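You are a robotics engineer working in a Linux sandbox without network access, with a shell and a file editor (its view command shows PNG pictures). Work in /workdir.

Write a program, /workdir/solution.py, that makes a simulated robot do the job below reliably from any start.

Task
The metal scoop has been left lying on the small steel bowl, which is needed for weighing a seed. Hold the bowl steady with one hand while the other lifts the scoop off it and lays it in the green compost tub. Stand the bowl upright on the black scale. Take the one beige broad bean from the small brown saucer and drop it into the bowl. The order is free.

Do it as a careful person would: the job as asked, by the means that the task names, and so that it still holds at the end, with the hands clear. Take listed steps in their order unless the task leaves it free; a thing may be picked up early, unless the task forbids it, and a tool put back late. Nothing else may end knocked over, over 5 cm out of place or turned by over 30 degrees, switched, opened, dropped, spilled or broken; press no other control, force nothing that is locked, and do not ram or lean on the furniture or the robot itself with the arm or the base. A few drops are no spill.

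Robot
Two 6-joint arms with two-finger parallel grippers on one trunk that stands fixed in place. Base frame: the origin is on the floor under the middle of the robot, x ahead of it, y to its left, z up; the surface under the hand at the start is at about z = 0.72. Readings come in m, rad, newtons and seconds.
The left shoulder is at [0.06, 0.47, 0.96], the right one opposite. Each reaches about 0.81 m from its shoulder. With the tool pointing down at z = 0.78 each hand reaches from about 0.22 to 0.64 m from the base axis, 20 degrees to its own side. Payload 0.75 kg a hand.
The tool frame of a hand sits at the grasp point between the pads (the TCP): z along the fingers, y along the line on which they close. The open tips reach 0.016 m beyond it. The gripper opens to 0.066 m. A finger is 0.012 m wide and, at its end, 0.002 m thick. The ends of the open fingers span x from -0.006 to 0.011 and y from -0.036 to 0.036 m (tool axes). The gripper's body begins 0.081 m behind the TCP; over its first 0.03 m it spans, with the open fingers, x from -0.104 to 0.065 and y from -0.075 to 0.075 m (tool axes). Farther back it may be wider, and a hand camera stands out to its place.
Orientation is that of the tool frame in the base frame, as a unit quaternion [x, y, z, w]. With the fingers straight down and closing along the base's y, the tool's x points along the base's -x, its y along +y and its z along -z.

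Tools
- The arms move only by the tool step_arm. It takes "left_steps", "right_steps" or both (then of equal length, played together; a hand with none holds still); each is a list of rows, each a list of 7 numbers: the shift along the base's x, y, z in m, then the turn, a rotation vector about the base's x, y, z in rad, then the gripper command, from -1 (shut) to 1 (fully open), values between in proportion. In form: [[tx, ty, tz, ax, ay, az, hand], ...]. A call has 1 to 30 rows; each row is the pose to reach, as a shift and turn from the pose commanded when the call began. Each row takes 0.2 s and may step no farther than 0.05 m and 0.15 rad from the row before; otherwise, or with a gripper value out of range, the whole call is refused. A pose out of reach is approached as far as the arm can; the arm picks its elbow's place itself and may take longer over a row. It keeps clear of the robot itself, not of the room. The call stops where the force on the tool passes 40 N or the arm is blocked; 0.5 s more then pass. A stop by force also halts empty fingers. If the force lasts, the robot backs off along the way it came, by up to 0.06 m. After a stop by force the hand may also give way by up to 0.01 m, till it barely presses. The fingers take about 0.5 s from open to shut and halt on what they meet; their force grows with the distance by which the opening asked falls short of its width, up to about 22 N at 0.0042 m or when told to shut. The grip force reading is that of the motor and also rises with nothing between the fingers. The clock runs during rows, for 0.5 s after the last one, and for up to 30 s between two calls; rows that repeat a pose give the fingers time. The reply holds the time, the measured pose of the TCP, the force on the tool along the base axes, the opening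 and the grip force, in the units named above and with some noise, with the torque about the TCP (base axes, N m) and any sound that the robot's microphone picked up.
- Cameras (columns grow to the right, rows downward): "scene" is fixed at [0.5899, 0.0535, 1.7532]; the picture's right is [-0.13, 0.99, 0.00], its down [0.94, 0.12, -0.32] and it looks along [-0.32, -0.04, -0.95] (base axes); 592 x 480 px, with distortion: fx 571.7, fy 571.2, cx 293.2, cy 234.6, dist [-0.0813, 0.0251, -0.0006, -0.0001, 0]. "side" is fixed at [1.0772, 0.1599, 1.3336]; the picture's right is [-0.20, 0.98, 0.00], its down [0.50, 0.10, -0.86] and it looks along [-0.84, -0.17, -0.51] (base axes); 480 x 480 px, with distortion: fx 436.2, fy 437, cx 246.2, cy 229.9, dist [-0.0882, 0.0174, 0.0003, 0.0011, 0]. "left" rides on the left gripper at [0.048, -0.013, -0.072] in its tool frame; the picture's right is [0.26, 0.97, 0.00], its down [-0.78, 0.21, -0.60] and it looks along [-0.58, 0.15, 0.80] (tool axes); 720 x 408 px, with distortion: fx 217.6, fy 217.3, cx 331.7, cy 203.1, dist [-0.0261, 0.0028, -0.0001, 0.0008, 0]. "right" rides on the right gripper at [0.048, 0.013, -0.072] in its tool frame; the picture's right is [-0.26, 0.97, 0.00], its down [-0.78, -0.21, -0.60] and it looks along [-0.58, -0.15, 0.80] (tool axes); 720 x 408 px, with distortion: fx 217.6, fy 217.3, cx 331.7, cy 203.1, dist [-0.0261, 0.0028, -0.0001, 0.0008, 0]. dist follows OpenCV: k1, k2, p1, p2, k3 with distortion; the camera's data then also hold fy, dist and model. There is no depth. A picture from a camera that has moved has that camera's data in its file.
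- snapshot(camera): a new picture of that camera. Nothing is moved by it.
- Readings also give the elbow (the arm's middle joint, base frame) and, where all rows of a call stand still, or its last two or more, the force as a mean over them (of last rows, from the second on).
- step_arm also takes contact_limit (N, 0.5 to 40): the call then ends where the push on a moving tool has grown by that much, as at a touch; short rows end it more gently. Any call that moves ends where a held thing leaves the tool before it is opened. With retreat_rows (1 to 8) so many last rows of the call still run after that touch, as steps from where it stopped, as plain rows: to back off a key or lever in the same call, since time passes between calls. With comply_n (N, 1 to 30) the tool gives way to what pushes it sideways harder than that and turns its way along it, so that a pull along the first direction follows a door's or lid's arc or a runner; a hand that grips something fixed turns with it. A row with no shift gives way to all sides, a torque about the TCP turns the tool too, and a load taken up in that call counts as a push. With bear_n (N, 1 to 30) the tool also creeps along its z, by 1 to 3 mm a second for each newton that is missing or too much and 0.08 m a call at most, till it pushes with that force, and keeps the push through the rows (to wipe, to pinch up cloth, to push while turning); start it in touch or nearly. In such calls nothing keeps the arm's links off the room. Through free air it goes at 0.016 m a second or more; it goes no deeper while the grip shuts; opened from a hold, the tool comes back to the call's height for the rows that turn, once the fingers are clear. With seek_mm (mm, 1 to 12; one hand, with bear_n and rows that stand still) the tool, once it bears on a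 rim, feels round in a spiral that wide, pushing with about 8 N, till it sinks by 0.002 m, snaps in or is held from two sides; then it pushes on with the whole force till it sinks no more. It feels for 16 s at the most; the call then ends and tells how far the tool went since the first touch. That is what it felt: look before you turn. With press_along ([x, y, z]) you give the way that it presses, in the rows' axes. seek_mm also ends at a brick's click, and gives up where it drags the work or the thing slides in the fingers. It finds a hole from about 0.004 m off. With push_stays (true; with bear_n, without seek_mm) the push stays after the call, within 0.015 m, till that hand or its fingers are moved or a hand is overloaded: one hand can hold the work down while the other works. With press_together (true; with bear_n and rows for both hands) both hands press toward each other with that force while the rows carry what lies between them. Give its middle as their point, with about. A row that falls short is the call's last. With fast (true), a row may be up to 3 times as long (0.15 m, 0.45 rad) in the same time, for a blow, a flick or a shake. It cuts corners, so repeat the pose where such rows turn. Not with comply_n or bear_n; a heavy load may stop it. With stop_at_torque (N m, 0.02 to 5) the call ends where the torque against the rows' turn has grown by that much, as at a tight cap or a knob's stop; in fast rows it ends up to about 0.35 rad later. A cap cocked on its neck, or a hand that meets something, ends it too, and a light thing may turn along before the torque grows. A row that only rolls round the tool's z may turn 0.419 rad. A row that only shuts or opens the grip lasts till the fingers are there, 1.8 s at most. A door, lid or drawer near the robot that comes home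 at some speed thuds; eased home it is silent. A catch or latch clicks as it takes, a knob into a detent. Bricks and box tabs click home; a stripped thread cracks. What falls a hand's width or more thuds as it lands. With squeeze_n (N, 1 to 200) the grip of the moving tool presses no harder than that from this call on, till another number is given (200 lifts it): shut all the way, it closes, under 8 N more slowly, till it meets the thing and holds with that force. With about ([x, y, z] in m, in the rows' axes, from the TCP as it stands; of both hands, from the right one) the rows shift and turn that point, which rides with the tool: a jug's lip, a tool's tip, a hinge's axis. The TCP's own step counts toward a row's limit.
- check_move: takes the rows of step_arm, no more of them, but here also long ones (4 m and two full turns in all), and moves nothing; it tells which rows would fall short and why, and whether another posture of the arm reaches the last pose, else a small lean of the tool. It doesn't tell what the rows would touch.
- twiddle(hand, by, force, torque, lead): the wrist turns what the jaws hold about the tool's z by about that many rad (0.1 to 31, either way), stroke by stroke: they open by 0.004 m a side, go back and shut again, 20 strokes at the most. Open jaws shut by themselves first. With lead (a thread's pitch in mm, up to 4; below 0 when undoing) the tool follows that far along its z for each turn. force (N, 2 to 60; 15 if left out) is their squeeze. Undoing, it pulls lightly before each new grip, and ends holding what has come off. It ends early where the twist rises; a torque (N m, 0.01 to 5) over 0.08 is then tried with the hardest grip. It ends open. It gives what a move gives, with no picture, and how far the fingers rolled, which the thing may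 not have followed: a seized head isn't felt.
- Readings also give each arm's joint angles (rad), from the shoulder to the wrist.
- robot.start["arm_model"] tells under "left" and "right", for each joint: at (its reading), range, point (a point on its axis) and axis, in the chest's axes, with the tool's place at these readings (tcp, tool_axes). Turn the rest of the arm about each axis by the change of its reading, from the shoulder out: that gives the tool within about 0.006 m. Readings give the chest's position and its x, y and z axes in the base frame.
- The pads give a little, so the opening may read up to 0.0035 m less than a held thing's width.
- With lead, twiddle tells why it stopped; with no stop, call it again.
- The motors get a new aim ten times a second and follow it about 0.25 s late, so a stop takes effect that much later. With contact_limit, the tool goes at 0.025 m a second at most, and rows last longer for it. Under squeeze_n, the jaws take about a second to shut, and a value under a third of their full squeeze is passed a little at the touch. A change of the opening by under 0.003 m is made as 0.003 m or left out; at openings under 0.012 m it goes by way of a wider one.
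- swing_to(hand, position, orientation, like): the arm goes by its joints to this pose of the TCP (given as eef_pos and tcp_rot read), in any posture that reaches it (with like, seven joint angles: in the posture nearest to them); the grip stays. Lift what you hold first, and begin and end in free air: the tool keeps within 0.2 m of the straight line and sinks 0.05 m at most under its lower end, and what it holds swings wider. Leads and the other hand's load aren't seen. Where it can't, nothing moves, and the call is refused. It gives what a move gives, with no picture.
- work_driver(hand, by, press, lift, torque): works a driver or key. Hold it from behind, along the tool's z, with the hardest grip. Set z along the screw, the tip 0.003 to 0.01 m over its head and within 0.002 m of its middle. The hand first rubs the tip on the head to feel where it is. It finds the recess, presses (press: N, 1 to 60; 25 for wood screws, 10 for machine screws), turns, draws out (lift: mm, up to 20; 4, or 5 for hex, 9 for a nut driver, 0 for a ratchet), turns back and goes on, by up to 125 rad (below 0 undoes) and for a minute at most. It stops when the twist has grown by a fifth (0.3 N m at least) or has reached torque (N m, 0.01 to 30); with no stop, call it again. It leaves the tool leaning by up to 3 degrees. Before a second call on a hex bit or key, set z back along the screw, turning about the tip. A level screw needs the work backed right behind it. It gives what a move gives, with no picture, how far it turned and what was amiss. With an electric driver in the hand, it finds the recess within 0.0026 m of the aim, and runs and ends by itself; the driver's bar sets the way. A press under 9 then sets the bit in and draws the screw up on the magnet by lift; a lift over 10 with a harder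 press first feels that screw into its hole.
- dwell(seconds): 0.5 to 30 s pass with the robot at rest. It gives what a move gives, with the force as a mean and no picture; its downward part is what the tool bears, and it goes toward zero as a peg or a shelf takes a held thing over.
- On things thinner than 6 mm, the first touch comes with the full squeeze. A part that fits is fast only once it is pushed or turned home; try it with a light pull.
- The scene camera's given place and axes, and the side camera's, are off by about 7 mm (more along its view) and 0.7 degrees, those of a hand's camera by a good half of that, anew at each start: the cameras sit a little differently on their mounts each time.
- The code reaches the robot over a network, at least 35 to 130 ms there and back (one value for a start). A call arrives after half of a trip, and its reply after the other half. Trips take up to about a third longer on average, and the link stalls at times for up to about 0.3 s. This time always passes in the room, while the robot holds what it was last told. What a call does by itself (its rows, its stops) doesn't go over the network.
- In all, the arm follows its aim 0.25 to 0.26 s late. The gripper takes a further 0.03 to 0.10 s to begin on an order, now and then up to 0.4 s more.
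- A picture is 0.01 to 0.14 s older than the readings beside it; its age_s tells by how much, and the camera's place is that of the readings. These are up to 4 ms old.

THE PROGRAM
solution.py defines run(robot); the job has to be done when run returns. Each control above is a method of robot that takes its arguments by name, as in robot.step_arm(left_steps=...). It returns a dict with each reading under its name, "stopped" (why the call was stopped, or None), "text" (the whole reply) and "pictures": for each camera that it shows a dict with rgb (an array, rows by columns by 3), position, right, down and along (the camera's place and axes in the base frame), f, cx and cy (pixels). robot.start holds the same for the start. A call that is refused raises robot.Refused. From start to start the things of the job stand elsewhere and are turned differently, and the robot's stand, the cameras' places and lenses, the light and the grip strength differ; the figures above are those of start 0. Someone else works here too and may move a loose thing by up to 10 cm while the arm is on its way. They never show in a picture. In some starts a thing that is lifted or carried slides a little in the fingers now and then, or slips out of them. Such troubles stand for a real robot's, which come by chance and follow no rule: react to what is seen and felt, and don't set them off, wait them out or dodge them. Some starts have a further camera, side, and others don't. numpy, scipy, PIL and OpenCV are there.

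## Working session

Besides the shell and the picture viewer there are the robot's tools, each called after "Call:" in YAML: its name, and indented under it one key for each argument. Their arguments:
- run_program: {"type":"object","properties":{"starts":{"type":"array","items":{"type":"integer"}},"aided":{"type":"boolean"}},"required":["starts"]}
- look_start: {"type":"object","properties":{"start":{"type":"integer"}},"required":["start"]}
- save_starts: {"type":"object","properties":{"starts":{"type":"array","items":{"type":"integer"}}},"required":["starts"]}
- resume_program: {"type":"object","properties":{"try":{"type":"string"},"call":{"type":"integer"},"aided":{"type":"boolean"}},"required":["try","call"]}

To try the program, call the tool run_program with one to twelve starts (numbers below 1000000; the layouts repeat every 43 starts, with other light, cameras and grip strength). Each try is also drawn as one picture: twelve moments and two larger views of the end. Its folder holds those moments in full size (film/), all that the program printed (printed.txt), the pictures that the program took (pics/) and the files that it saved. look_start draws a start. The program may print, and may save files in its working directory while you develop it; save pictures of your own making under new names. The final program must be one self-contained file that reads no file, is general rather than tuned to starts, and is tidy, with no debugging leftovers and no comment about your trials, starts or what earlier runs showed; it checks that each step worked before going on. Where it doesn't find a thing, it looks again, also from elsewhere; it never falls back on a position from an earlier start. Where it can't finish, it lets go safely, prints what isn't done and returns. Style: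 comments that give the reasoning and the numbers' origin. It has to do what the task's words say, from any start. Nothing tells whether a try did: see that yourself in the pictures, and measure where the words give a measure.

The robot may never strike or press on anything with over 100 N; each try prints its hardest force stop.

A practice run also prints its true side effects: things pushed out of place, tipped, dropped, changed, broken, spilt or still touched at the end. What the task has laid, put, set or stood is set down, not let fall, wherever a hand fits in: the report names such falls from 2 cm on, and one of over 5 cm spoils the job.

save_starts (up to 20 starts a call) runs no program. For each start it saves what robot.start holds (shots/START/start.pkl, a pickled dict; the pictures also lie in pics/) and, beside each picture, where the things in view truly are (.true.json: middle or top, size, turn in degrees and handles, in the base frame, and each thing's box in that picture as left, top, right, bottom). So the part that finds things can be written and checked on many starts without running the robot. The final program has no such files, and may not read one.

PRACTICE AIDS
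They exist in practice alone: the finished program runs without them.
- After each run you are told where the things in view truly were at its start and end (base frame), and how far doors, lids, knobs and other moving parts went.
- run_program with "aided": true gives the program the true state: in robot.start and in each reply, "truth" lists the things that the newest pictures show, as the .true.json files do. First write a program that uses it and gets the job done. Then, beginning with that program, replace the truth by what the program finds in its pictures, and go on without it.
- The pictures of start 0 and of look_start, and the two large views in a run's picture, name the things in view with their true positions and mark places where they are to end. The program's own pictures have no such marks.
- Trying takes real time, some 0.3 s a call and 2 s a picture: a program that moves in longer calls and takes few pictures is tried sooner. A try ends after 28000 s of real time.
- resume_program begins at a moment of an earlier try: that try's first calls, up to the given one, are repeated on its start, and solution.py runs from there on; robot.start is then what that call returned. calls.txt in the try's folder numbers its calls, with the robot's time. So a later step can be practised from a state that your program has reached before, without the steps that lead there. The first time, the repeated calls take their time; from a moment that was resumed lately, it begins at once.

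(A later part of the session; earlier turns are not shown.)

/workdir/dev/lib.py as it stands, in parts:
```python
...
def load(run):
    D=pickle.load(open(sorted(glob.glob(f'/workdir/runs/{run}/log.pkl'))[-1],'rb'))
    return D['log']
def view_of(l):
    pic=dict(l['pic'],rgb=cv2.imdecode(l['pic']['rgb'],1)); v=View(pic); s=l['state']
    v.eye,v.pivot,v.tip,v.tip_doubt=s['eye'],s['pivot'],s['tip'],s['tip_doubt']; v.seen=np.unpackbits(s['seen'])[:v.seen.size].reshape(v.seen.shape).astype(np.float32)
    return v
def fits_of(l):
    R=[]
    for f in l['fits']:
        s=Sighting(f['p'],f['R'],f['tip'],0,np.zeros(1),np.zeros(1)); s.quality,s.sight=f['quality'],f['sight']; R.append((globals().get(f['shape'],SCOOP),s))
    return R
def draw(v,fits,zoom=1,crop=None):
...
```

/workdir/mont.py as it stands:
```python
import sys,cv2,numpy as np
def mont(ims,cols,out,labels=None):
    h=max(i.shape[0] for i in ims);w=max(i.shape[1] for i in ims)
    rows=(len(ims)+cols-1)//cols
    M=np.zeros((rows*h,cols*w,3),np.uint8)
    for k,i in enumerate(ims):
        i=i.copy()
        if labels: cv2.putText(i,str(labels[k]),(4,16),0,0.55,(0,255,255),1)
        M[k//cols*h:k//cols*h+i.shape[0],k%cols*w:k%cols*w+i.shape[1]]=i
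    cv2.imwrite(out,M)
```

```bash
cd /workdir && sed -n 1,380p src/f_job.py
```

```text
# ---------------------------------------------------------------- the job

# How far a loose scoop may be off a guess, in place and in turn (rad).
LOOSE = np.array([0.04, 0.04, 0.025, 0.4, 0.4, 0.4])
# The same for one that lies askew on the bowl: the rim keeps its height and pitch, but lets it roll.
ASKEW = np.array([0.02, 0.02, 0.003, 0.15, 0.5, 0.3])
# Compost and shadows fit a grey outline with a quality of up to 0.4, so a thing found anew has to do better.
CLUTTER = 0.44


def pinch(rim, outward, slope, lean, depth):
    """The pose in which the fingertips are `depth` along the fingers beyond a wall's rim."""
    R = astride(outward, slope, lean)
    return Place(rim + R[:, 2] * depth - R @ TIPS, R)


def near_side(stack):
    """The level way across the scoop on the bowl that points toward the robot."""
    across = heading(stack.yaw + 90)
    return across if across[0] < 0 else -across


def berth(tub, points):
    """The shift that puts these points on the tub's base with most room to its walls and the deck; and that room."""
    ways = np.vstack([tub.R.T[:2], -tub.R.T[:2], heading(180)])
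    # The tub's flaring walls guide a scoop in, but it would stay lying on the deck: 6 mm more for that.
    walls = np.r_[TUB_INSIDE, TUB_INSIDE, tub.p[0] - FREE_X[0] - 0.006] - (points @ ways.T).max(0)
    steps = np.arange(-0.12, 0.12, 0.002)       # half the tub's length either way
    shifts = box(steps, steps, (-points[:, 2].min(),))
    gaps = walls - shifts @ ways.T
    # A soft least gap, so that the other gaps are evened out as well.
    best = np.exp(-gaps / 0.005).sum(1).argmin()
    return tub.p + shifts[best], gaps[best].min()


class Job:
    """The three steps, their checks and what is known of the things.

    Each step first looks at how things stand, so it can be called again after a mishap.
    """

    def __init__(self, robot):
        self.robot = robot
        self.left, self.right = Hand(robot, "left"), Hand(robot, "right")
        self.fixed = [camera for camera in ("scene", "side") if camera in robot.start["pictures"]]
        self.places = {}        # where each thing was last seen or let go, by its name
        self.tub_marks = {}     # where each fixed camera saw the tub at that time
        self.attitude = None    # the left hand's tilt in the tub, with its camera toward x
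        self.stack = STACK      # the bowl with the scoop, as that lies on it
        self.set_down = set()   # the shapes that have been let go at their goal
        self.failures = 0       # of the step in hand

    # ------------------------------------------------------------ finding things

    def overview(self, camera):
        """A fixed camera's picture, with the arms and the deck left out."""
        picture = self.robot.snapshot(camera=camera)["pictures"][camera]
        view = View(picture)
        view.hide(self.left.bulk() + self.right.bulk() + [DECK])
        LOOK(camera, picture, view)
        return view

    def hints(self, hand, shape, height):
        """Places to look at: the last known one, what the fixed cameras show, then all along the bench."""
        if shape.name in self.places:
            yield Place([*self.places[shape.name].p[:2], height], self.places[shape.name].R)
        for camera in self.fixed:
            if not hand.load:
                hand.park()
            # 45 cm round this point takes in all of the bench that the hand can work on.
            found = self.overview(camera).find(shape, Place([MID_X, 0.1 * hand.sign, height], np.eye(3)), 0.45)
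            FOUND(shape, found)
            if found.quality > 0.8 * max(shape.sure, CLUTTER):
                yield Place([*found.p[:2], height], found.R)
        if not hand.load:
            for y in (0.1, 0.3, -0.1):      # the looks overlap by half
                yield Place([MID_X, y * hand.sign, height], np.eye(3))

    def spot(self, hand, shape, view, hint, reach=0.18):
        """A thing's place in a hand's view, noted, or None if it does not show there.

        The usual reach allows for a thing moved by 10 cm and for the error of a hint. Half of the
        outline has to be in sight, or a tenth where the load fills the picture.
        """
        found = view.track(shape, hint) if hand.load else view.find(shape, hint, reach)
        FOUND(shape, found)
        if found.quality < max(shape.sure, CLUTTER) or found.sight < (0.1 if hand.load else 0.5):
            return None
        hand.tip, self.places[shape.name] = found.tip, found
        return found

    def locate(self, hand, shape, height=BENCH, outlook=None):
        """Find a thing with a hand's camera. Returns that view; a loaded hand looks from `outlook(place)`."""
        for hint in self.hints(hand, shape, height):
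            if hand.load:
                hand.carry(hand.nearest(hand.as_read(outlook(hint))))
            view = hand.look() if hand.load else hand.look_over(hint.p)
            if self.spot(hand, shape, view, hint):
                return view
        raise Trouble(f"the {shape.name} is not to be seen")

    def follow(self, hand, shape, slack):
        """Look at a thing again; it has to lie within `slack` of where it was. Returns the view.

        A bowl that is held stays put, so it is not sought farther off: seen from low down,
        the scale behind it fits its outline as well.
        """
        view, last = hand.look(), self.places[shape.name]
        found = view.track(shape, last, slack if shape is self.stack and self.right.load else MOVED)
        FOUND(shape, found)
        if found.quality > shape.sure:
            hand.tip, self.places[shape.name] = found.tip, found
        if found.quality <= shape.sure or apart(found, last) > slack:
            raise Trouble(f"the {shape.name} is not where it was")
        return view

    def close_in(self, hand, grasp, see, stages, within):
        """Go toward the pose `grasp()` in stages, looking anew at each. Returns that pose.

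        The joints have play that the readings do not show, so a sideways step right before
        the thing cannot be trusted. The last stage is therefore approached again until the
        picture shows the fingers in line, `within` so much along the way that they close.
        """
        def stage(distance, slack):
            hand.go(hand.as_read(grasp()).back(distance), max(0.04, 1.2 * distance))
            see(slack)

        # The reading's error changes by up to 4 cm with the posture, but little between stages.
        for distance, slack in zip(stages, (0.05, 0.025, 0.025)):
            stage(distance, slack)
        for _ in range(4):
            pose = hand.as_read(grasp())
            miss = np.abs(pose.inverse().of(hand.pose.p))
            MISS(miss)
            if miss[1] < within and miss[0] < 0.005:
                return pose
            hand.go(pose.back(stages[-1] + 0.012), 0.04, learn=False)
            stage(stages[-1], 0.025)
        raise Trouble(f"the {hand.side} hand does not get in line")

    # ------------------------------------------------------------ the scoop

    def hold_bowl(self, shape):
        """Pinch the rim on the robot's side, where the scoop leaves it free."""
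        hand = self.right

        def grasp(lean):
            bowl = self.places[shape.name]
            outward = near_side(bowl) if shape is self.stack else heading(side)
            rim = bowl.p + outward * BOWL_RADIUS + UP * BOWL_HEIGHT
            return pinch(rim, outward, BOWL_SLOPE, lean, 0.016)     # the upper third of the wall

        # A bare bowl within 16 cm of the deck leaves the hand no room behind it, and is taken from the left.
        side = 180 if self.places[shape.name].p[0] > FREE_X[0] + 0.16 else 90
        # A lean of 16 degrees keeps 3 cm from the left gripper; more gains reach, less bends the wrist.
        lean = hand.first_fit((16, 24, 32, 38, 8, 0), grasp)
        STEP('to bowl', hand)
        hand.opening = 0.019    # the inner finger has 23 mm between the rim and the scoop
        pose = self.close_in(hand, lambda: grasp(lean), lambda slack: self.follow(hand, shape, slack),
                             (0.12, 0.06, 0.027), 0.003)
        if hand.enter(pose):
            raise Trouble("a fingertip has met the bowl")
        hand.take(BOWL, grasp(lean).inverse() @ self.places[shape.name])

    def wall_grasp(self, slope):
        """The left hand on the scoop's far wall, leaning toward the mouth as far as its camera lets it."""
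        scoop, far = self.places[STACK.name] @ self.stack.lie, -near_side(self.places[STACK.name])
        # At the trough's second station the wall is highest, and near the scoop's balance.
        rim = scoop.of([0.016, 0.0369 * np.sign(far @ scoop.R[:, 1]), 0.0153])
        return pinch(rim, far, slope, 40, 0.023)

    def draw_bowl(self, shift):
        """Slide the held bowl along the bench, let it settle and grip it anew."""
        hand = self.right
        hand.go(hand.pose.moved(shift + 0.001 * UP), 0.02)
        self.places[STACK.name] = self.places[STACK.name].moved(shift)
        hand.release(0.012)
        hand.take(BOWL, hand.hold)

    def take_scoop(self):
        """Pinch the scoop on the bowl, which the right hand holds."""
        hand = self.left
        hand.opening = 0.026    # a centimetre of room on either side of the curved wall
        hand.go(hand.nearest(hand.as_read(self.wall_grasp(5)).back(0.13)))
        self.follow(hand, self.stack, 0.07)     # the two hands' readings differ by up to 5 cm

        def short(slope):
            # At full reach friction alone reads 32 of the 40 N that stop the arm; 12 mm less make it 27.
            return hand.overreach(hand.as_read(self.wall_grasp(slope))) + 0.012

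        # Sloping outward keeps the hands apart, but each degree costs 2 mm of reach.
        slope = 8 - np.clip(short(8) / 0.002, 0, 6)
        MISS((slope, short(slope) * 1000))
        if short(slope) > 0.005:
            self.draw_bowl(unit((hand.shoulder - self.right.pose.p) * [1, 1, 0]) * short(slope))
        pose = self.close_in(hand, lambda: self.wall_grasp(slope), lambda slack: self.follow(hand, self.stack, slack),
                             (0.075, 0.042), 0.004)
        if hand.enter(pose):
            raise Trouble("a fingertip has met the scoop")
        self.right.rest_a_while()
        self.right.check_grip()
        # A level scoop's wall flares by 34 degrees where it is pinched; the scoop rolls till that lies along the pads.
        stack, pose = self.places[STACK.name], self.wall_grasp(slope)
        scoop, near = stack @ self.stack.lie, near_side(stack)
        flare = np.radians(34) + np.arcsin(scoop.R[2, 1]) * np.sign(near @ scoop.R[:, 1])
        rolled = Place(np.zeros(3), turn(np.cross(near, UP) @ pose.R * (np.radians(slope) - flare)))
        hand.take(SCOOP, rolled @ pose.inverse() @ scoop)
        self.places[SCOOP.name] = hand.true_pose() @ hand.hold
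        # In the tub the hand may lean by 29 degrees, or its camera would meet the rim.
        self.attitude = astride(heading(-90), 5, 29)

    def lift_scoop(self):
        """Up off the bowl, then out from under the right gripper, which hangs 9 cm over the scoop."""
        hand = self.left
        for shift, speed in (([0.0, 0.005, 0.04], 0.05), ([0.01, 0.05, 0.075], 0.1), ([0.0, 0.14, 0.09], 0.12)):
            if hand.pose.p[1] < hand.taken.p[1] + shift[1] + 0.015:     # not back to a point already passed
                hand.go(hand.taken.moved(shift), speed)
                STEP('scooplift', hand)
        hand.check_grip()

    def seek_scoop(self, view, shape, near, reach):
        """The place of a scoop that may lie at any slant within `reach` of a point, or None."""
        starts = []
        for plan in view.candidates(shape, np.array([*near[:2], BENCH + 0.05]), reach, 6):
            # Height, pitch and roll: on its back or side, leaning on the bowl or the tub, or across either.
            for height, pitch, roll in ((0.025, -6, 0), (0.037, 0, 90), (0.037, 0, -90), (0.07, -25, 0),
                                        (0.07, 25, 0), (0.09, 15, 90), (0.09, 15, -90), (0.09, 0, 0)):
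                ray = plan.p - view.eye
                starts.append(Place(view.eye + ray * (BENCH + height - view.eye[2]) / ray[2],
                                    plan.R @ turn([0, np.radians(pitch), 0]) @ turn([np.radians(roll), 0, 0])))
        # All starts are fitted roughly, and the best eight of them finely.
        for offsets, keep in (((6.0, 3.0), 8), ((3.0, 1.5), 1)):
            fits = [view.fit_slanted(shape, start, LOOSE, offsets) for start in starts]
            starts = sorted(fits, key=lambda fit: -fit.score)[:keep]
        FOUND(shape, starts[0])
        # Any straight edge fits one side of it, so four fifths of the outline have to be in sight.
        return starts[0] if starts[0].quality > shape.sure and starts[0].sight > 0.8 else None

    def locate_scoop(self):
        """Find a scoop that has got away. Returns the shape by which it showed.

        The bare bowl would pass for the scoop's body, so it is left out till nothing else remains.
        """
        hand, tub, bowl = self.left, self.places[TUB.name].p, self.places[STACK.name].p
        cover = padded(bowl + BOWL.corners, 0.015)
        last = self.places.get(SCOOP.name, self.places[STACK.name] @ ON_BOWL).p
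        for near in (last, (bowl + tub) / 2, tub + [0, 0.1, 0], bowl - [0, 0.05, 0], bowl):
            # From a little farther out, since the fingers hide what lies 6 cm beyond the point.
            view = hand.look_over(near + [0.035, 0, 0])
            if near is not bowl:
                view.hide([view.as_seen(cover, view.tip)])
            fits = [(found.quality - shape.sure, found, shape) for shape in (SCOOP, LIGHT_SCOOP)
                    if (found := self.seek_scoop(view, shape, near, 0.18))]
            if fits:
                _, self.places[SCOOP.name], shape = max(fits, key=lambda fit: fit[0])
                return shape
        raise Trouble("the scoop is not to be seen")

    def pick_up_scoop(self, shape):
        """Take a scoop that has got away by its neck, where it balances whichever way up it lies."""
        hand = self.left

        def see(slack):
            view, last = hand.look(), self.places[SCOOP.name]
            found = max((view.fit_slanted(shape, last, LOOSE / 2, offsets) for offsets in LADDERS),
                        key=lambda fit: fit.score)
            FOUND(shape, found)
            if found.quality < 0.7 * shape.sure or apart(found, last) > slack:
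                raise Trouble("the scoop is not where it was")
            self.places[SCOOP.name] = found

        def grasp(posture):
            scoop, (side, lean) = self.places[SCOOP.name], posture
            return Place(scoop.of([-0.055, 0, 0.006]), leaning(0, lean, scoop.yaw + side))

        # With its camera toward 140 degrees the left wrist is in the middle of its roll.
        sides = sorted((0, 180), key=lambda side: abs(wrap(self.places[SCOOP.name].yaw + side - 140)))
        posture = hand.first_fit([(side, lean) for lean in (0, 15, -20, 30) for side in sides], grasp)
        hand.opening = 0.042    # a centimetre of room on either side of the handle
        hand.enter(self.close_in(hand, lambda: grasp(posture), see, (0.14, 0.08, 0.05), 0.005))
        hand.take(SCOOP, hand.true_pose().inverse() @ self.places[SCOOP.name])
        # It goes into the tub with its length level.
        length = leaning(0, 0, 0) @ hand.hold.R[:, 0]
        self.attitude = turn([0, np.arctan(length[2] / length[0]), 0]) @ leaning(0, 0, 0)
        hand.go(hand.pose.moved(UP * 0.03), 0.05)

    def find_tub(self):
        """Find the tub with the left hand, and note where the fixed cameras see it then."""
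        view = self.locate(self.left, TUB)
        self.left.park()
        self.tub_marks = {}
        for camera in self.fixed:
            self.tub_marks[camera] = self.tub_from(camera)
        return view

    def tub_from(self, camera):
        """The tub as a fixed camera sees it, or None if less than a third of it shows."""
        view = self.overview(camera)
        view.height_doubt = 0.002
        found = view.track(TUB, self.places[TUB.name])
        FOUND(TUB, found)
        return found if found.quality > 0.9 * TUB.sure and found.sight > 0.33 else None

    def tub_now(self):
        """The tub's place. The held scoop fills the hand's picture, so a fixed camera tells whether it was moved."""
        tub = self.places[TUB.name]
        for camera in self.fixed:
            now, then = self.tub_from(camera), self.tub_marks.get(camera)
            if now:
                # Fixed and hand cameras differ by 3.5 cm at most, and a fit wavers by 8 mm and 4 degrees.
                then = then if then and apart(then, tub) < 0.035 else tub
                swing = wrap(now.yaw - then.yaw, 180)
                if apart(now, then) > 0.008 or abs(swing) > 4:
                    return Place(tub.p + (now.p - then.p) * [1, 1, 0], about_z(swing) @ tub.R)
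                break
        return tub

    def lay_scoop(self):
        """Carry the scoop over the tub, see that the tub is still there, and lower it onto the compost."""
        hand = self.left

        def placed(tub, azimuth):
            R = about_z(azimuth) @ self.attitude
            p, room = berth(tub, hand.hold.of(SCOOP.corners) @ R.T)
            return Place(p, R), room

        def aim(tub):
            """The hand's pose with the scoop's lowest point at the tub's base.

            The scoop is as long as the tub's floor, so it goes in on a diagonal. With the camera
            toward 65 degrees the hand leans neither over the crates nor into its own arm; that
            gives way, by 10 degrees a millimetre, where the scoop has less than 8 mm of room.
            """
            azimuths = [tub.yaw + end + way * angle for end in (0, 180) for way in (1, -1) for angle in (30, 40)]
            azimuths.sort(key=lambda a: abs(wrap(a - 65)) - 10000 * min(placed(tub, a)[1], 0.008))
            azimuth = hand.first_fit(azimuths, lambda a: placed(tub, a)[0].moved(UP * COMPOST))
            MISS((wrap(azimuth), placed(tub, azimuth)[1] * 1000))
            return hand.as_read(placed(tub, azimuth)[0])

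        tub = self.tub_now()
        for _ in range(3):
            pose = aim(tub)
            hand.carry(pose.moved(UP * (TUB_HEIGHT + 0.03)))
            STEP('nearTub', hand)
            aimed, tub = tub, self.tub_now()
            if apart(aimed, tub) < 0.015 and abs(wrap(aimed.yaw - tub.yaw, 180)) < 6:
                break
        else:
            raise Trouble("the tub does not stay where it is")
        hand.go(pose.moved(UP * (TUB_HEIGHT + 0.012)), 0.05)
        pose = pose.moved(UP * (COMPOST + 0.012))
        hand.go(pose, 0.06, learn=False)
        STEP('intub0', hand)
        # The scoop may give in the fingers unfelt, but 5 cm down it lies on the compost in any case.
        hand.lower(pose, 0.05)
        STEP('intub', hand)
        self.places[TUB.name], self.tub_marks = tub, {}
        self.places[SCOOP.name] = hand.true_pose() @ hand.hold
        hand.release(hand.gap + 0.021)
        self.set_down.add(SCOOP)
        STEP('released', hand)

    def in_tub(self, scoop):
        """Whether all of a scoop lies within the tub's rim, and its middle 15 mm below it.

        Where its wall mirrors the compost it looks smaller, and so up to 3 cm lower than it is.
        """
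        inside = self.places[TUB.name].inverse() @ scoop
        plan = np.abs(inside.of(SCOOP.corners))[:, :2]
        return 0 < inside.p[2] < TUB_HEIGHT - 0.015 and (plan < TUB.corners.max(0)[:2] + 0.005).all()

    def scoop_seen_in_tub(self):
        """Look into the tub from above. Its own outline tells how that picture is tipped."""
        view = self.find_tub()
        tub = self.places[TUB.name]
        view.settle(tub.tip, 0.006)
        scoop = self.seek_scoop(view, LIGHT_SCOOP, tub.p, 0.08)
        return scoop and self.in_tub(scoop)
```

```bash
cd /workdir && sed -n 381,710p src/f_job.py
```

```text
    def fit_askew(self, view, rough):
        """Fit the scoop and the bowl under it one by one. Returns their shape and place, or None for a bare bowl."""
        view.settle(rough.tip, 0.002)
        starts = [rough @ ON_BOWL @ Place(np.zeros(3), turn([roll, 0, 0])) for roll in (-0.4, 0, 0.4)]
        scoop = max((view.fit_slanted(SCOOP, start, ASKEW, LADDERS[1]) for start in starts), key=lambda fit: fit.score)
        handle = view.fit_slanted(SCOOP_HANDLE, scoop, ASKEW / 10, (1.5,))
        FOUND(SCOOP, scoop)
        FOUND(SCOOP_HANDLE, handle)
        view.hide([view.as_seen(padded(scoop.of(corners), 0.002), view.tip) for corners, _ in SCOOP.parts])
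        bowl = view.best(BOWL, [Place(rough.p, about_z(scoop.yaw))])
        FOUND(BOWL, bowl)
        # With its middle 35 mm from the bowl's, the scoop would tip off the rim.
        on_bowl = handle.quality > SCOOP_HANDLE.sure and apart(scoop, bowl) < 0.035
        return (Stack(bowl.inverse() @ scoop), bowl) if on_bowl else None

    def scoop_on_bowl(self):
        """Whether the scoop lies on the bowl, within 35 degrees of the bench's length. Notes how it lies."""
        last = self.places[STACK.name]
        view = self.right.look_over(last.p + [0.035, 0, 0])
        rough = view.find(STACK, last, 0.12)
        FOUND(STACK, rough)
        # Lying as at first it fits with a quality of 0.48 or more.
        found = (STACK, rough) if rough.quality > 0.47 else self.fit_askew(view, rough)
        if not found or abs(wrap(found[1].yaw - 90, 180)) > 35:
            return False
        self.stack, self.places[STACK.name] = found
        self.right.tip = rough.tip
        return True

    def move_scoop(self):
        """The first step. The right hand keeps the bowl from before the scoop is touched."""
        left, right = self.left, self.right
        if STACK.name not in self.places or (SCOOP.name not in self.places and self.failures < 2):
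            if not right.load:
                left.park()
                self.locate(right, STACK)
                self.hold_bowl(STACK)
            self.take_scoop()
        elif not left.load:
            # It was missed twice, has slipped or lies badly: free the way, then see where it is.
            right.let_go()
            if self.scoop_seen_in_tub():
                return
            if self.scoop_on_bowl():
                self.hold_bowl(self.stack)
                self.take_scoop()
            else:
                right.park()
                shape = self.locate_scoop()
                if self.in_tub(self.places[SCOOP.name]):
                    return
                self.pick_up_scoop(shape)
        if right.load:
            self.lift_scoop()
        self.lay_scoop()
        if not self.scoop_seen_in_tub():
            raise Trouble("the scoop does not lie in the tub")

    # ------------------------------------------------------------ the bowl

    def stand_bowl(self):
        """Lift the held bowl over the saucer's height, carry it over the pan and lower it till it stands."""
        hand = self.right
        if hand.pose.p[2] < hand.taken.p[2] + 0.02:
            hand.go(hand.pose.moved(UP * 0.04), 0.05)
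        hand.check_hold()
        STEP('bowllift', hand)

        def over(scale, height):
            # With the hand at this side of the bowl, its camera looks across the scale; near
            # the deck it has to be farther round.
            side = 130 if scale.p[0] > FREE_X[0] + 0.12 else 90
            turned = about_z(side - azimuth_of(hand.hold.inverse().p))
            return Place(scale.of(PAN + UP * height), turned) @ hand.hold.inverse()

        def outlook(scale):
            # From 5 cm short of the pan the camera sees the display and a corner past the bowl.
            pose = over(scale, 0.035)
            return pose.moved(pose.R[:, 0] * [0.05, 0.05, 0])

        self.locate(hand, SCALE, outlook=outlook)
        hand.go(hand.as_read(over(self.places[SCALE.name], 0.025)), 0.06)
        hand.check_hold()
        self.follow(hand, SCALE, 0.025)
        pose = hand.as_read(over(self.places[SCALE.name], 0.01))
        hand.go(pose, 0.04)
        STEP('overpan', hand)
        if not hand.lower(pose, 0.03):
            raise Trouble("the bowl does not meet the pan")
        STEP('onscale', hand)
        self.places[BOWL.name] = Place((hand.true_pose() @ hand.hold).p, np.eye(3))
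        hand.release(0.018)
        self.set_down.add(BOWL)
        STEP('stood', hand)

    def bowl_on_scale(self):
        """How far from the pan's middle the bowl stands, or None if it is not upright on the scale; and the view."""
        view = self.locate(self.right, SCALE)
        scale = self.places[SCALE.name]
        pan = Place(scale.of(PAN), np.eye(3))
        view.settle(scale.tip, 0.004)
        bowl = self.spot(self.right, BOWL_ON_SCALE, view, pan, 0.08)
        return bowl and apart(bowl, pan), view

    def move_bowl(self):
        """The second step. A bowl that is not in the hand is taken from wherever it stands."""
        hand = self.right
        if not hand.load:
            off = self.bowl_on_scale()[0]
            if off is not None and off < ON_PAN:
                return
            if off is None:
                self.places.setdefault(BOWL.name, self.places[STACK.name])
                self.locate(hand, BOWL)
            self.hold_bowl(BOWL if off is None else BOWL_ON_SCALE)
        self.stand_bowl()
        off = self.bowl_on_scale()[0]
        if off is None or off > ON_PAN:
            raise Trouble("the bowl does not stand on the scale's pan")

    # ------------------------------------------------------------ the bean

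    def bean_in(self, shape, floor, slack):
        """Look at a dish again. Returns whether the bean lies on its floor, and notes where."""
        view = self.follow(self.right, shape, slack)
        dish = self.places[shape.name]
        view.settle(dish.tip, 0.001)
        found = view.find(BEAN, dish.moved(UP * floor), 0.035)
        FOUND(BEAN, found)
        there = found.quality > BEAN.sure and apart(found, dish) < 0.04     # either floor is 38 mm in radius at most
        if there:
            self.places[BEAN.name] = found
        return there

    def bean_at(self, guess, slack):
        """Look for the bean on the bench or the scale. Returns whether it lies near a guess, and notes where."""
        view = self.right.look()
        view.settle(self.right.tip, 0.001)
        on_scale = (np.abs(self.places[SCALE.name].inverse().of(guess.p)) < SCALE.corners.max(0))[:2].all()
        found = view.find(STRAY_BEAN, Place([*guess.p[:2], BENCH + SCALE_HEIGHT * on_scale], guess.R), slack)
        FOUND(STRAY_BEAN, found)
        there = found.quality > STRAY_BEAN.sure
        if there:
            self.places[BEAN.name] = found
        return there

    def locate_stray_bean(self):
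        """Search round where it was lost, the saucer and the bowl, and look closer at whatever might be it."""
        hand = self.right
        for near in [self.places[name].p for name in (BEAN.name, SAUCER.name, BOWL.name) if name in self.places]:
            view = hand.look_over(near + [0.035, 0, 0])
            view.settle(hand.tip, 0.004)
            for _ in range(3):
                found = view.find(STRAY_BEAN, Place([*near[:2], BENCH], np.eye(3)), 0.2)
                FOUND(STRAY_BEAN, found)
                if found.quality < 0.8 * STRAY_BEAN.sure:
                    break
                hand.hover(found.p)
                if self.bean_at(found, 0.04):
                    return
                view.hide([view.as_seen(padded([found.p], 0.03), view.tip)])
        raise Trouble("the bean is not to be seen")

    def take_bean(self, still_there):
        """Pinch the bean across its width, with the fingertips down on what it lies on."""
        hand = self.right

        def see(slack):
            if not still_there(slack):
                raise Trouble("the bean is not where it was")

        def grasp(posture):
            bean, (skew, lean, tip) = self.places[BEAN.name], posture
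            # Of the two ways round, the one nearer to -120 degrees suits the wrist's roll and clears the deck.
            side = -120 + wrap(bean.yaw + 120, 180) + skew
            R = turn(-np.radians(tip) * heading(side)) @ leaning(side + 180, lean, side)
            # As the hand leans, only the lower corner of a fingertip gets below the bean's widest line.
            return Place(bean.p - R @ (TIPS - [0.00015 * lean, 0, 0]), R)

        # Best is a hand straight down, across the bean. Near the deck it has to tip, lean or be skewed.
        postures = (0, 0, 0), (0, 0, 3), (0, 0, 6), (0, 15, 3), (-15, 25, 6), (-30, 25, 6), (-30, 35, 6)
        posture = hand.first_fit(postures, grasp)
        MISS(posture)
        STEP('to bean', hand)
        hand.opening = 0.028    # 6 mm of room on either side of the bean
        pose = self.close_in(hand, lambda: grasp(posture), see, (0.12, 0.05, 0.02), 0.003).moved(UP * 0.006)
        hand.go(pose, 0.03, learn=False)
        if not hand.lower(pose, 0.02):
            raise Trouble("the fingertips do not meet what the bean lies on")
        STEP('bean0', hand)
        # 10 N hold a seed of a gram or two many times over, and are less apt to flick it out than 22.
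        hand.take(BEAN, Place(TIPS, np.diag([1.0, -1.0, -1.0])), 10)
        hand.go(hand.pose.moved(UP * 0.03), 0.05)
        hand.check_grip()
        STEP('beanlift', hand)

    def draw_saucer(self):
        """Hook the shut fingertips inside the saucer's far wall and draw it out from the deck."""
        hand = self.right
        R = turn([0, np.radians(10), 0]) @ SIDEWAYS     # leaning away from the deck

        def hook(saucer, radius):
            return Place(saucer.p + [radius, 0, SAUCER_FLOOR + 0.006] - R @ TIPS, R)

        hand.opening = 0
        pose = self.close_in(hand, lambda: hook(self.places[SAUCER.name], 0.024),
                             lambda slack: self.follow(hand, SAUCER, slack), (0.04,), 0.005)
        hand.enter(pose)
        saucer = self.places[SAUCER.name]
        self.places[SAUCER.name] = saucer = Place([ROOMY_X, *saucer.p[1:]], saucer.R)
        # 6 mm over the floor, the fingertips meet the wall 34 mm from the middle.
        hand.go(hand.as_read(hook(saucer, 0.034)), 0.02, learn=False)
        STEP('drawn', hand)
        hand.go(hand.as_read(hook(saucer, 0.028)).back(0.02), 0.04)

    def fetch_bean(self):
        """Take the bean from the saucer or, if it has got away, from where it lies."""
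        hand = self.right
        self.locate(hand, SAUCER)
        hand.hover(self.places[SAUCER.name].p)
        in_saucer = self.bean_in(SAUCER, SAUCER_FLOOR, 0.05)
        # The last 7 mm are made up by tipping the hand.
        if in_saucer and self.places[SAUCER.name].p[0] < ROOMY_X - 0.007:
            self.draw_saucer()
            hand.hover(self.places[SAUCER.name].p)
            in_saucer = self.bean_in(SAUCER, SAUCER_FLOOR, 0.05)
        if in_saucer:
            self.take_bean(lambda slack: self.bean_in(SAUCER, SAUCER_FLOOR, slack))
        else:
            self.locate_stray_bean()
            self.take_bean(lambda slack: self.bean_at(self.places[BEAN.name], slack))

    def drop_bean(self):
        """Carry the bean in 25 mm over the rim and let it go 1 cm over the floor, so that it cannot bounce out."""
        hand = self.right

        def over(bowl):
            return Place(bowl.p + UP * (BOWL_FLOOR + 0.014) - SIDEWAYS @ TIPS, SIDEWAYS)

        self.locate(hand, BOWL_ON_SCALE, BENCH + SCALE_HEIGHT, lambda bowl: over(bowl).back(0.055))
        pose = hand.as_read(over(self.places[BOWL.name]))
        # The fingers have 27 mm of room at the rim, so from within 2 cm they can go straight in.
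        if apart(pose, hand.pose) > 0.02:
            pose = self.close_in(hand, lambda: over(self.places[BOWL.name]),
                                 lambda slack: self.follow(hand, BOWL_ON_SCALE, slack), (0.055,), 0.005)
        hand.go(pose, 0.05)
        STEP('inbowl', hand)
        hand.release(hand.gap + 0.012)
        hand.go(pose.back(0.08), 0.08)

    def bean_in_bowl(self):
        self.right.hover(self.places[BOWL.name].p)
        return self.bean_in(BOWL_ON_SCALE, BOWL_FLOOR, 0.05)

    def move_bean(self):
        """The third step. Someone may shift the bowl while the hand is away, so it is checked on the pan again."""
        if self.right.load is not BEAN:
            if BEAN.name in self.places:
                self.move_bowl()
                if self.bean_in_bowl():
                    return
            self.fetch_bean()
        self.drop_bean()
        self.move_bowl()
        if not self.bean_in_bowl():
            raise Trouble("the bean does not lie in the bowl")

    # ------------------------------------------------------------ the whole

    def survey(self):
        """Find the tub and the scale while the hands are empty and their cameras see well."""
        self.left.park()
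        self.right.park()
        self.find_tub()
        self.locate(self.right, SCALE)

    def recover(self):
        """After a mishap: note where a load was lost, and take empty hands out of the way."""
        for hand in (self.left, self.right):
            hand.rest_a_while()
            if hand.load and hand.gap < EMPTY:
                self.places[hand.load.name] = Place((hand.true_pose() @ hand.hold).p, np.eye(3))
                hand.load = None
            if not hand.load:
                hand.grip(max(hand.opening, 0.019))     # enough to free a rim, and not so wide as to push things
                hand.withdraw()

    def attempt(self, step):
        """Try a step up to five times. Returns whether it worked."""
        for count in range(5):
            self.failures = count
            try:
                if count:
                    self.recover()
                step()
                return True
            except (Trouble, self.robot.Refused) as trouble:
                print(f"{step.__name__}: {trouble}")
                TROUBLE(self, trouble)
        return False

    def let_go(self):
        """Leave both hands empty and clear of the things."""
        for hand in (self.left, self.right):
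            self.attempt(hand.let_go)

    def do(self):
        """Work through the steps. After one that fails, go on only if its thing has at least been set down."""
        ready, undone = self.attempt(self.survey), []
        for step, shape, text in ((self.move_scoop, SCOOP, "scoop laid in the tub"),
                                  (self.move_bowl, BOWL, "bowl stood on the scale"),
                                  (self.move_bean, BEAN, "bean dropped into the bowl")):
            if not (ready and self.attempt(step)):
                undone.append(text)
                ready = shape in self.set_down
                self.let_go()
        self.let_go()
        print("Not done: " + "; ".join(undone) if undone else "Done.")


def run(robot):
    job = Job(robot)
    BEGIN(job)
    try:
        job.do()
    finally:
        END(job)
```

```bash
cd /workdir && ls runs/034_start24 && for r in 014_start8 017_start4 033_start92 033_start9031 014_start7 014_start9 016_start20 017_start7 034_start13 034_start17 034_start4 034_start8 034_start92; do ls -la runs/$r/log.pkl 2>&1; done; find runs -name log.pkl | wc -l; grep -v '^  [lr] t=' runs/034_start24/out.txt | cut -c1-220 | sed -n 30,140p
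```

```text
calls.txt
film.png
log.pkl
out.txt
printed.txt
solution.py
-rw-r--r-- 1 agent agent 21722822 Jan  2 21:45 runs/014_start8/log.pkl
-rw-r--r-- 1 agent agent 37312900 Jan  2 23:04 runs/017_start4/log.pkl
ls: cannot access 'runs/033_start92/log.pkl': No such file or directory
-rw-r--r-- 1 agent agent 34032189 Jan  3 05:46 runs/033_start9031/log.pkl
-rw-r--r-- 1 agent agent 24128105 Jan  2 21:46 runs/014_start7/log.pkl
-rw-r--r-- 1 agent agent 25193816 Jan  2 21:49 runs/014_start9/log.pkl
-rw-r--r-- 1 agent agent 29876670 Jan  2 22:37 runs/016_start20/log.pkl
-rw-r--r-- 1 agent agent 36790044 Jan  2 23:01 runs/017_start7/log.pkl
-rw-r--r-- 1 agent agent 35544420 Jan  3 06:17 runs/034_start13/log.pkl
-rw-r--r-- 1 agent agent 33352985 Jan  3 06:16 runs/034_start17/log.pkl
ls: cannot access 'runs/034_start4/log.pkl': No such file or directory
-rw-r--r-- 1 agent agent 37477581 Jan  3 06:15 runs/034_start8/log.pkl
-rw-r--r-- 1 agent agent 36555215 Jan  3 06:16 runs/034_start92/log.pkl
95
     gap 1.9 | dish [453.   1. 744.] y-88 t2 | scoop [454.  -8. 780.] y-88 t9 | bean [ 330. -100.  727.] y-90 t0 | thought [456.5   4.6 717.5] y95 pitch 0
 [14] look left shift [ 3.5 -1.1 -1.5] cq 0.53
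     STACK [453.8   0.5 720.4] yaw 88 tip [-0.5 -1.5] q 0.53 s 0.86 off [ 0.8 -0.5  1.4] trueyaw -88.0
   miss [ 6.5 -0.2]
 [15] look left shift [ 3.6 -1.1 -1.1] cq 0.55
     STACK [455.5  -5.2 719. ] yaw 88 tip [ 0.  -1.5] q 0.48 s 0.67 off [ 2.5 -6.2  0. ] trueyaw -88.0
 [16] look left shift [ 3.4 -1.1 -1. ] cq 0.57
     STACK [455.   -0.6 720. ] yaw 89 tip [-1.  -2.3] q 0.44 s 0.53 off [ 2.  -1.6  1. ] trueyaw -88.0
   miss [ 4.2  2.4 37.3]
    feel 5:-0.1/-7N 11:1.0/4N 16:0.5/4N 21:0.9/4N 27:1.1/4N 32:0.4/5N 37:0.2/5N
 [17] at scoop left shift [ 3.4 -1.1 -1. ] cq 0.57
     gap 26.0 | dish [453.   1. 744.] y-88 t2 | scoop [454.  -9. 779.] y-87 t9 | bean [ 330. -100.  727.] y-90 t0
 [18] held scoop left shift [ 3.4 -1.1 -1. ] cq 0.57
     gap 2.5 | dish [454.   1. 743.] y-88 t0 | scoop [456. -12. 778.] y-88 t18 | bean [ 330. -100.  727.] y-90 t0 | thought [465.6 -14.8 774. ] y94 pitch 8
FAULT ('scooplift', 'drop', [0.005, 0.02, 0.015])
TROUBLE injected slip
 [19] look scene
     dish [454.   1. 744.] y-88 t2 | scoop [463.  11. 782.] y-89 t13 | scale [ 425. -250.  729.] y-90 t0 | tub [400. 359. 765.] y101 t0 | saucer [ 330. -100.  730.] y-90 t0 | bean [ 330. -100.  727.] y-90 t0
 [20] look left shift [ 3.4 -1.1 -1. ] cq 0.58
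     TUB [389.3 354.  722.6] yaw 99 tip [-0.4 -2.2] q 0.79 s 0.87 off [-10.7  -5.    2.6] trueyaw 101.0
 [21] look scene
     TUB [402.5 359.5 723.4] yaw 99 tip [ 0. -0.] q 0.58 s 0.89 off [2.5 0.5 3.4] trueyaw 101.0
 [22] look side
     TUB [390.5 354.9 722.9] yaw 101 tip [0. 0.] q 0.63 s 1.00 off [-9.5 -4.1  2.9] trueyaw 101.0
     LIGHT_SCOOP [494.2 322.  835.4] yaw -15 tip [-0.4 -2.2] q 0.46 s 1.00 off [ 23.2 314.  104.4] trueyaw -93.0
 [23] look right shift [-0.1  0.7  1.4] cq 0.68
     STACK [440.8  12.7 719. ] yaw 43 tip [-2.1 -2.3] q 0.36 s 0.86 off [-13.2  11.7  -1. ] trueyaw -88.0
     SCOOP [421.2  -8.3 777.3] yaw 48 tip [-2.1 -2.3] q 0.29 s 0.87 off [-49.8 -16.3  46.3] trueyaw -93.0
     SCOOP_HANDLE [420.4  -8.7 777.3] yaw 47 tip [-2.1 -2.3] q 0.15 s 1.00 off [-50.6 -16.7  46.3] trueyaw -93.0
     BOWL [440.9  12.7 719. ] yaw 48 tip [-2.1 -2.3] q 0.77 s 0.16 off [-13.1  11.7  -1. ] trueyaw -88.0
 [24] look left shift [ 3.4 -1.1 -1.1] cq 0.56
     SCOOP [ 445.4 -163.8  774.6] yaw -100 tip [-0.4 -2.2] q 0.49 s 0.91 off [ -25.6 -171.8   43.6] trueyaw -93.0
     LIGHT_SCOOP [ 378.7 -102.5  797.4] yaw 90 tip [-0.4 -2.2] q 0.60 s 1.00 off [ -92.3 -110.5   66.4] trueyaw -93.0
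 [25] look left shift [ 3.3 -1.1 -1.1] cq 0.57
     SCOOP [341.6 313.7 814.6] yaw 100 tip [-0.4 -2.2] q 0.52 s 1.00 off [-129.4  305.7   83.6] trueyaw -93.0
     LIGHT_SCOOP [393.8 220.7 777.3] yaw -100 tip [-0.4 -2.2] q 0.48 s 1.00 off [-77.2 212.7  46.3] trueyaw -93.0
 [26] look left shift [ 3.2 -1.1 -0.9] cq 0.63
     SCOOP [337.4 295.  812.3] yaw 97 tip [-0.4 -2.2] q 0.38 s 0.89 off [-133.6  287.    81.3] trueyaw -93.0
 [27] look left shift [ 3.2 -1.1 -0.7] cq 0.66
     SCOOP [338.4 293.8 809.3] yaw 93 tip [-0.4 -2.2] q 0.31 s 0.79 off [-132.6  285.8   78.3] trueyaw -93.0
TROUBLE the scoop is not where it was
 [28] look scene
     dish [454.   1. 743.] y-88 t0 | scoop [471.   8. 781.] y-93 t25 | scale [ 425. -250.  729.] y-90 t0 | tub [400. 359. 765.] y101 t0 | saucer [ 330. -100.  730.] y-90 t0 | bean [ 330. -100.  727.] y-90 t0
 [29] look left shift [ 3.3 -1.2 -1. ] cq 0.67
     TUB [390.1 353.3 722.8] yaw 99 tip [-0.3 -1.9] q 0.79 s 0.87 off [-9.9 -5.7  2.8] trueyaw 101.0
 [30] look scene
     TUB [402.5 359.6 723.7] yaw 99 tip [0. 0.] q 0.58 s 0.88 off [2.5 0.6 3.7] trueyaw 101.0
 [31] look side
     TUB [390.6 354.7 723. ] yaw 101 tip [0. 0.] q 0.62 s 1.00 off [-9.4 -4.3  3. ] trueyaw 101.0
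     LIGHT_SCOOP [523.4 330.6 880.8] yaw 2 tip [-0.3 -1.9] q 0.57 s 1.00 off [ 52.4 322.6 149.8] trueyaw -93.0
 [32] look right shift [-0.1  0.7  1.4] cq 0.67
     STACK [438.9  10.9 717.9] yaw 45 tip [-1.8 -2.5] q 0.37 s 0.86 off [-15.1   9.9  -2.1] trueyaw -88.0
     SCOOP [421.  -10.5 776.1] yaw 52 tip [-1.8 -2.5] q 0.30 s 0.86 off [-50.  -18.5  45.1] trueyaw -93.0
     SCOOP_HANDLE [421.8 -10.4 776.1] yaw 52 tip [-1.8 -2.5] q 0.15 s 1.00 off [-49.2 -18.4  45.1] trueyaw -93.0
     BOWL [439.3  11.1 717.9] yaw 52 tip [-1.8 -2.5] q 0.77 s 0.16 off [-14.7  10.1  -2.1] trueyaw -88.0
 [33] look left shift [ 3.3 -1.3 -1.5] cq 0.69
     SCOOP [233.7 294.1 808.2] yaw 90 tip [-0.3 -1.9] q 0.46 s 0.59 off [-237.3  286.1   77.2] trueyaw -93.0
     LIGHT_SCOOP [294.6 422.6 744.5] yaw 110 tip [-0.3 -1.9] q 0.47 s 1.00 off [-176.4  414.6   13.5] trueyaw -93.0
 [34] look left shift [ 3.3 -1.3 -1.5] cq 0.68
     SCOOP [595.  197.5 826.1] yaw 2 tip [-0.3 -1.9] q 0.54 s 1.00 off [124.  189.5  95.1] trueyaw -93.0
     LIGHT_SCOOP [392.2 219.8 777.6] yaw -96 tip [-0.3 -1.9] q 0.47 s 1.00 off [-78.8 211.8  46.6] trueyaw -93.0
 [35] look left shift [ 3.4 -1.3 -1.5] cq 0.68
     SCOOP [591.  207.6 818.8] yaw 4 tip [-0.3 -1.9] q 0.48 s 1.00 off [120.  199.6  87.8] trueyaw -93.0
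 [36] look left shift [ 3.3 -1.3 -1.3] cq 0.71
     SCOOP [591.9 208.9 815.4] yaw 3 tip [-0.3 -1.9] q 0.45 s 1.00 off [120.9 200.9  84.4] trueyaw -93.0
 [37] look left shift [ 3.2 -1.2 -1.1] cq 0.71
     SCOOP [595.9 209.3 812. ] yaw 7 tip [-0.3 -1.9] q 0.40 s 1.00 off [124.9 201.3  81. ] trueyaw -93.0
   miss [ 2.   2.  54.2]
    feel 5:0.4/-3N 10:-1.3/5N 15:-1.2/6N 20:-0.3/7N 25:1.7/0N 30:0.9/5N 34:1.0/6N 39:0.9/7N 44:0.9/6N 49:1.5/6N 54:-0.2/5N
 [38] at scoop left shift [ 3.2 -1.2 -1.1] cq 0.71
     gap 41.8 | dish [454.   1. 743.] y-88 t0 | scoop [471.   8. 781.] y-93 t25 | bean [ 330. -100.  727.] y-90 t0
TROUBLE the fingers shut beside the scoop
 [39] look scene
     dish [454.   1. 743.] y-88 t0 | scoop [471.   8. 781.] y-93 t25 | scale [ 425. -250.  729.] y-90 t0 | tub [400. 359. 765.] y101 t0 | saucer [ 330. -100.  730.] y-90 t0 | bean [ 330. -100.  727.] y-90 t0
 [40] look left shift [ 3.2 -1.2 -1.1] cq 0.67
     TUB [389.4 354.1 723.1] yaw 99 tip [-0.6 -2.1] q 0.78 s 0.86 off [-10.6  -4.9   3.1] trueyaw 101.0
 [41] look scene
     TUB [402.8 359.4 724. ] yaw 99 tip [0. 0.] q 0.58 s 0.89 off [2.8 0.4 4. ] trueyaw 101.0
 [42] look side
     TUB [390.7 354.5 723.2] yaw 101 tip [0. 0.] q 0.62 s 1.00 off [-9.3 -4.5  3.2] trueyaw 101.0
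     LIGHT_SCOOP [534.5 332.4 867.1] yaw -7 tip [-0.6 -2.1] q 0.58 s 1.00 off [ 63.5 324.4 136.1] trueyaw -93.0
 [43] look right shift [-0.1  0.8  1.4] cq 0.65
     STACK [439.7  12.2 718.8] yaw 45 tip [-2.  -2.5] q 0.36 s 0.86 off [-14.3  11.2  -1.2] trueyaw -88.0
     SCOOP [419.5  -9.5 777.4] yaw 49 tip [-2.  -2.5] q 0.29 s 0.87 off [-51.5 -17.5  46.4] trueyaw -93.0
     SCOOP_HANDLE [419.1  -9.4 777.4] yaw 48 tip [-2.  -2.5] q 0.15 s 1.00 off [-51.9 -17.4  46.4] trueyaw -93.0
     BOWL [439.7  12.1 718.8] yaw 49 tip [-2.  -2.5] q 0.75 s 0.16 off [-14.3  11.1  -1.2] trueyaw -88.0
 [44] look left shift [ 3.4 -1.2 -1.4] cq 0.65
     SCOOP [586.7 197.7 762.5] yaw -4 tip [-0.6 -2.1] q 0.35 s 1.00 off [115.7 189.7  31.5] trueyaw -93.0
     LIGHT_SCOOP [425.4 226.  828.7] yaw -90 tip [-0.6 -2.1] q 0.53 s 0.67 off [-45.6 218.   97.7] trueyaw -93.0
 [45] look left shift [ 3.4 -1.2 -1.4] cq 0.65
     SCOOP [341.4 315.9 813.7] yaw 100 tip [-0.6 -2.1] q 0.51 s 1.00 off [-129.6  307.9   82.7] trueyaw -93.0
     LIGHT_SCOOP [391.3 220.6 778.6] yaw -96 tip [-0.6 -2.1] q 0.47 s 1.00 off [-79.7 212.6  47.6] trueyaw -93.0
 [46] look left shift [ 3.4 -1.1 -1.4] cq 0.68
     SCOOP [332.  335.4 810.3] yaw 96 tip [-0.6 -2.1] q 0.41 s 0.73 off [-139.   327.4   79.3] trueyaw -93.0
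 [47] look left shift [ 3.3 -1.1 -1.2] cq 0.69
     SCOOP [328.8 346.3 803.2] yaw 97 tip [-0.6 -2.1] q 0.41 s 0.75 off [-142.2  338.3   72.2] trueyaw -93.0
 [48] look left shift [ 3.3 -1.1 -1.2] cq 0.68
     SCOOP [329.1 346.4 803. ] yaw 95 tip [-0.6 -2.1] q 0.39 s 0.83 off [-141.9  338.4   72. ] trueyaw -93.0
   miss [ 1.5  1.  48.3]
    feel 5:0.3/7N 10:0.5/7N 14:0.5/7N 19:0.9/7N 24:0.9/7N 29:1.1/7N 34:1.1/7N 39:0.8/6N 43:1.2/7N 48:1.1/7N
 [49] at scoop left shift [ 3.3 -1.1 -1.2] cq 0.68
     gap 41.8 | dish [454.   1. 743.] y-88 t0 | scoop [471.   8. 781.] y-93 t25 | bean [ 330. -100.  727.] y-90 t0
TROUBLE the fingers shut beside the scoop
 [50] look scene
     dish [454.   1. 743.] y-88 t0 | scoop [471.   8. 781.] y-93 t25 | scale [ 425. -250.  729.] y-90 t0 | tub [400. 359. 765.] y101 t0 | saucer [ 330. -100.  730.] y-90 t0 | bean [ 330. -100.  727.] y-90 t0
 [51] look left shift [ 3.4 -1.1 -1.3] cq 0.66
     TUB [390.1 354.3 722.8] yaw 99 tip [-0.5 -1.9] q 0.79 s 0.87 off [-9.9 -4.7  2.8] trueyaw 101.0
 [52] look scene
     TUB [402.4 359.7 723.6] yaw 99 tip [ 0. -0.] q 0.58 s 0.89 off [2.4 0.7 3.6] trueyaw 101.0
 [53] look side
     TUB [390.4 354.8 723.2] yaw 101 tip [0. 0.] q 0.62 s 1.00 off [-9.6 -4.2  3.2] trueyaw 101.0
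```

```bash
cd /workdir && cp -r src src_034 && cp final.py final_034.py && cat > /tmp/a.py <<'E'
exec(open('/workdir/dev/lib.py').read())
L=load('034_start24')
ims=[]
for i in (23,24,25,34):
    l=L[i]; v=view_of(l); ims.append(draw(v,fits_of(l)[:2],1))
cv2.imwrite('/tmp/v.png',np.vstack([np.hstack(ims[:2]),np.hstack(ims[2:])]))
E
python /tmp/a.py
```

```text
(no output)
```

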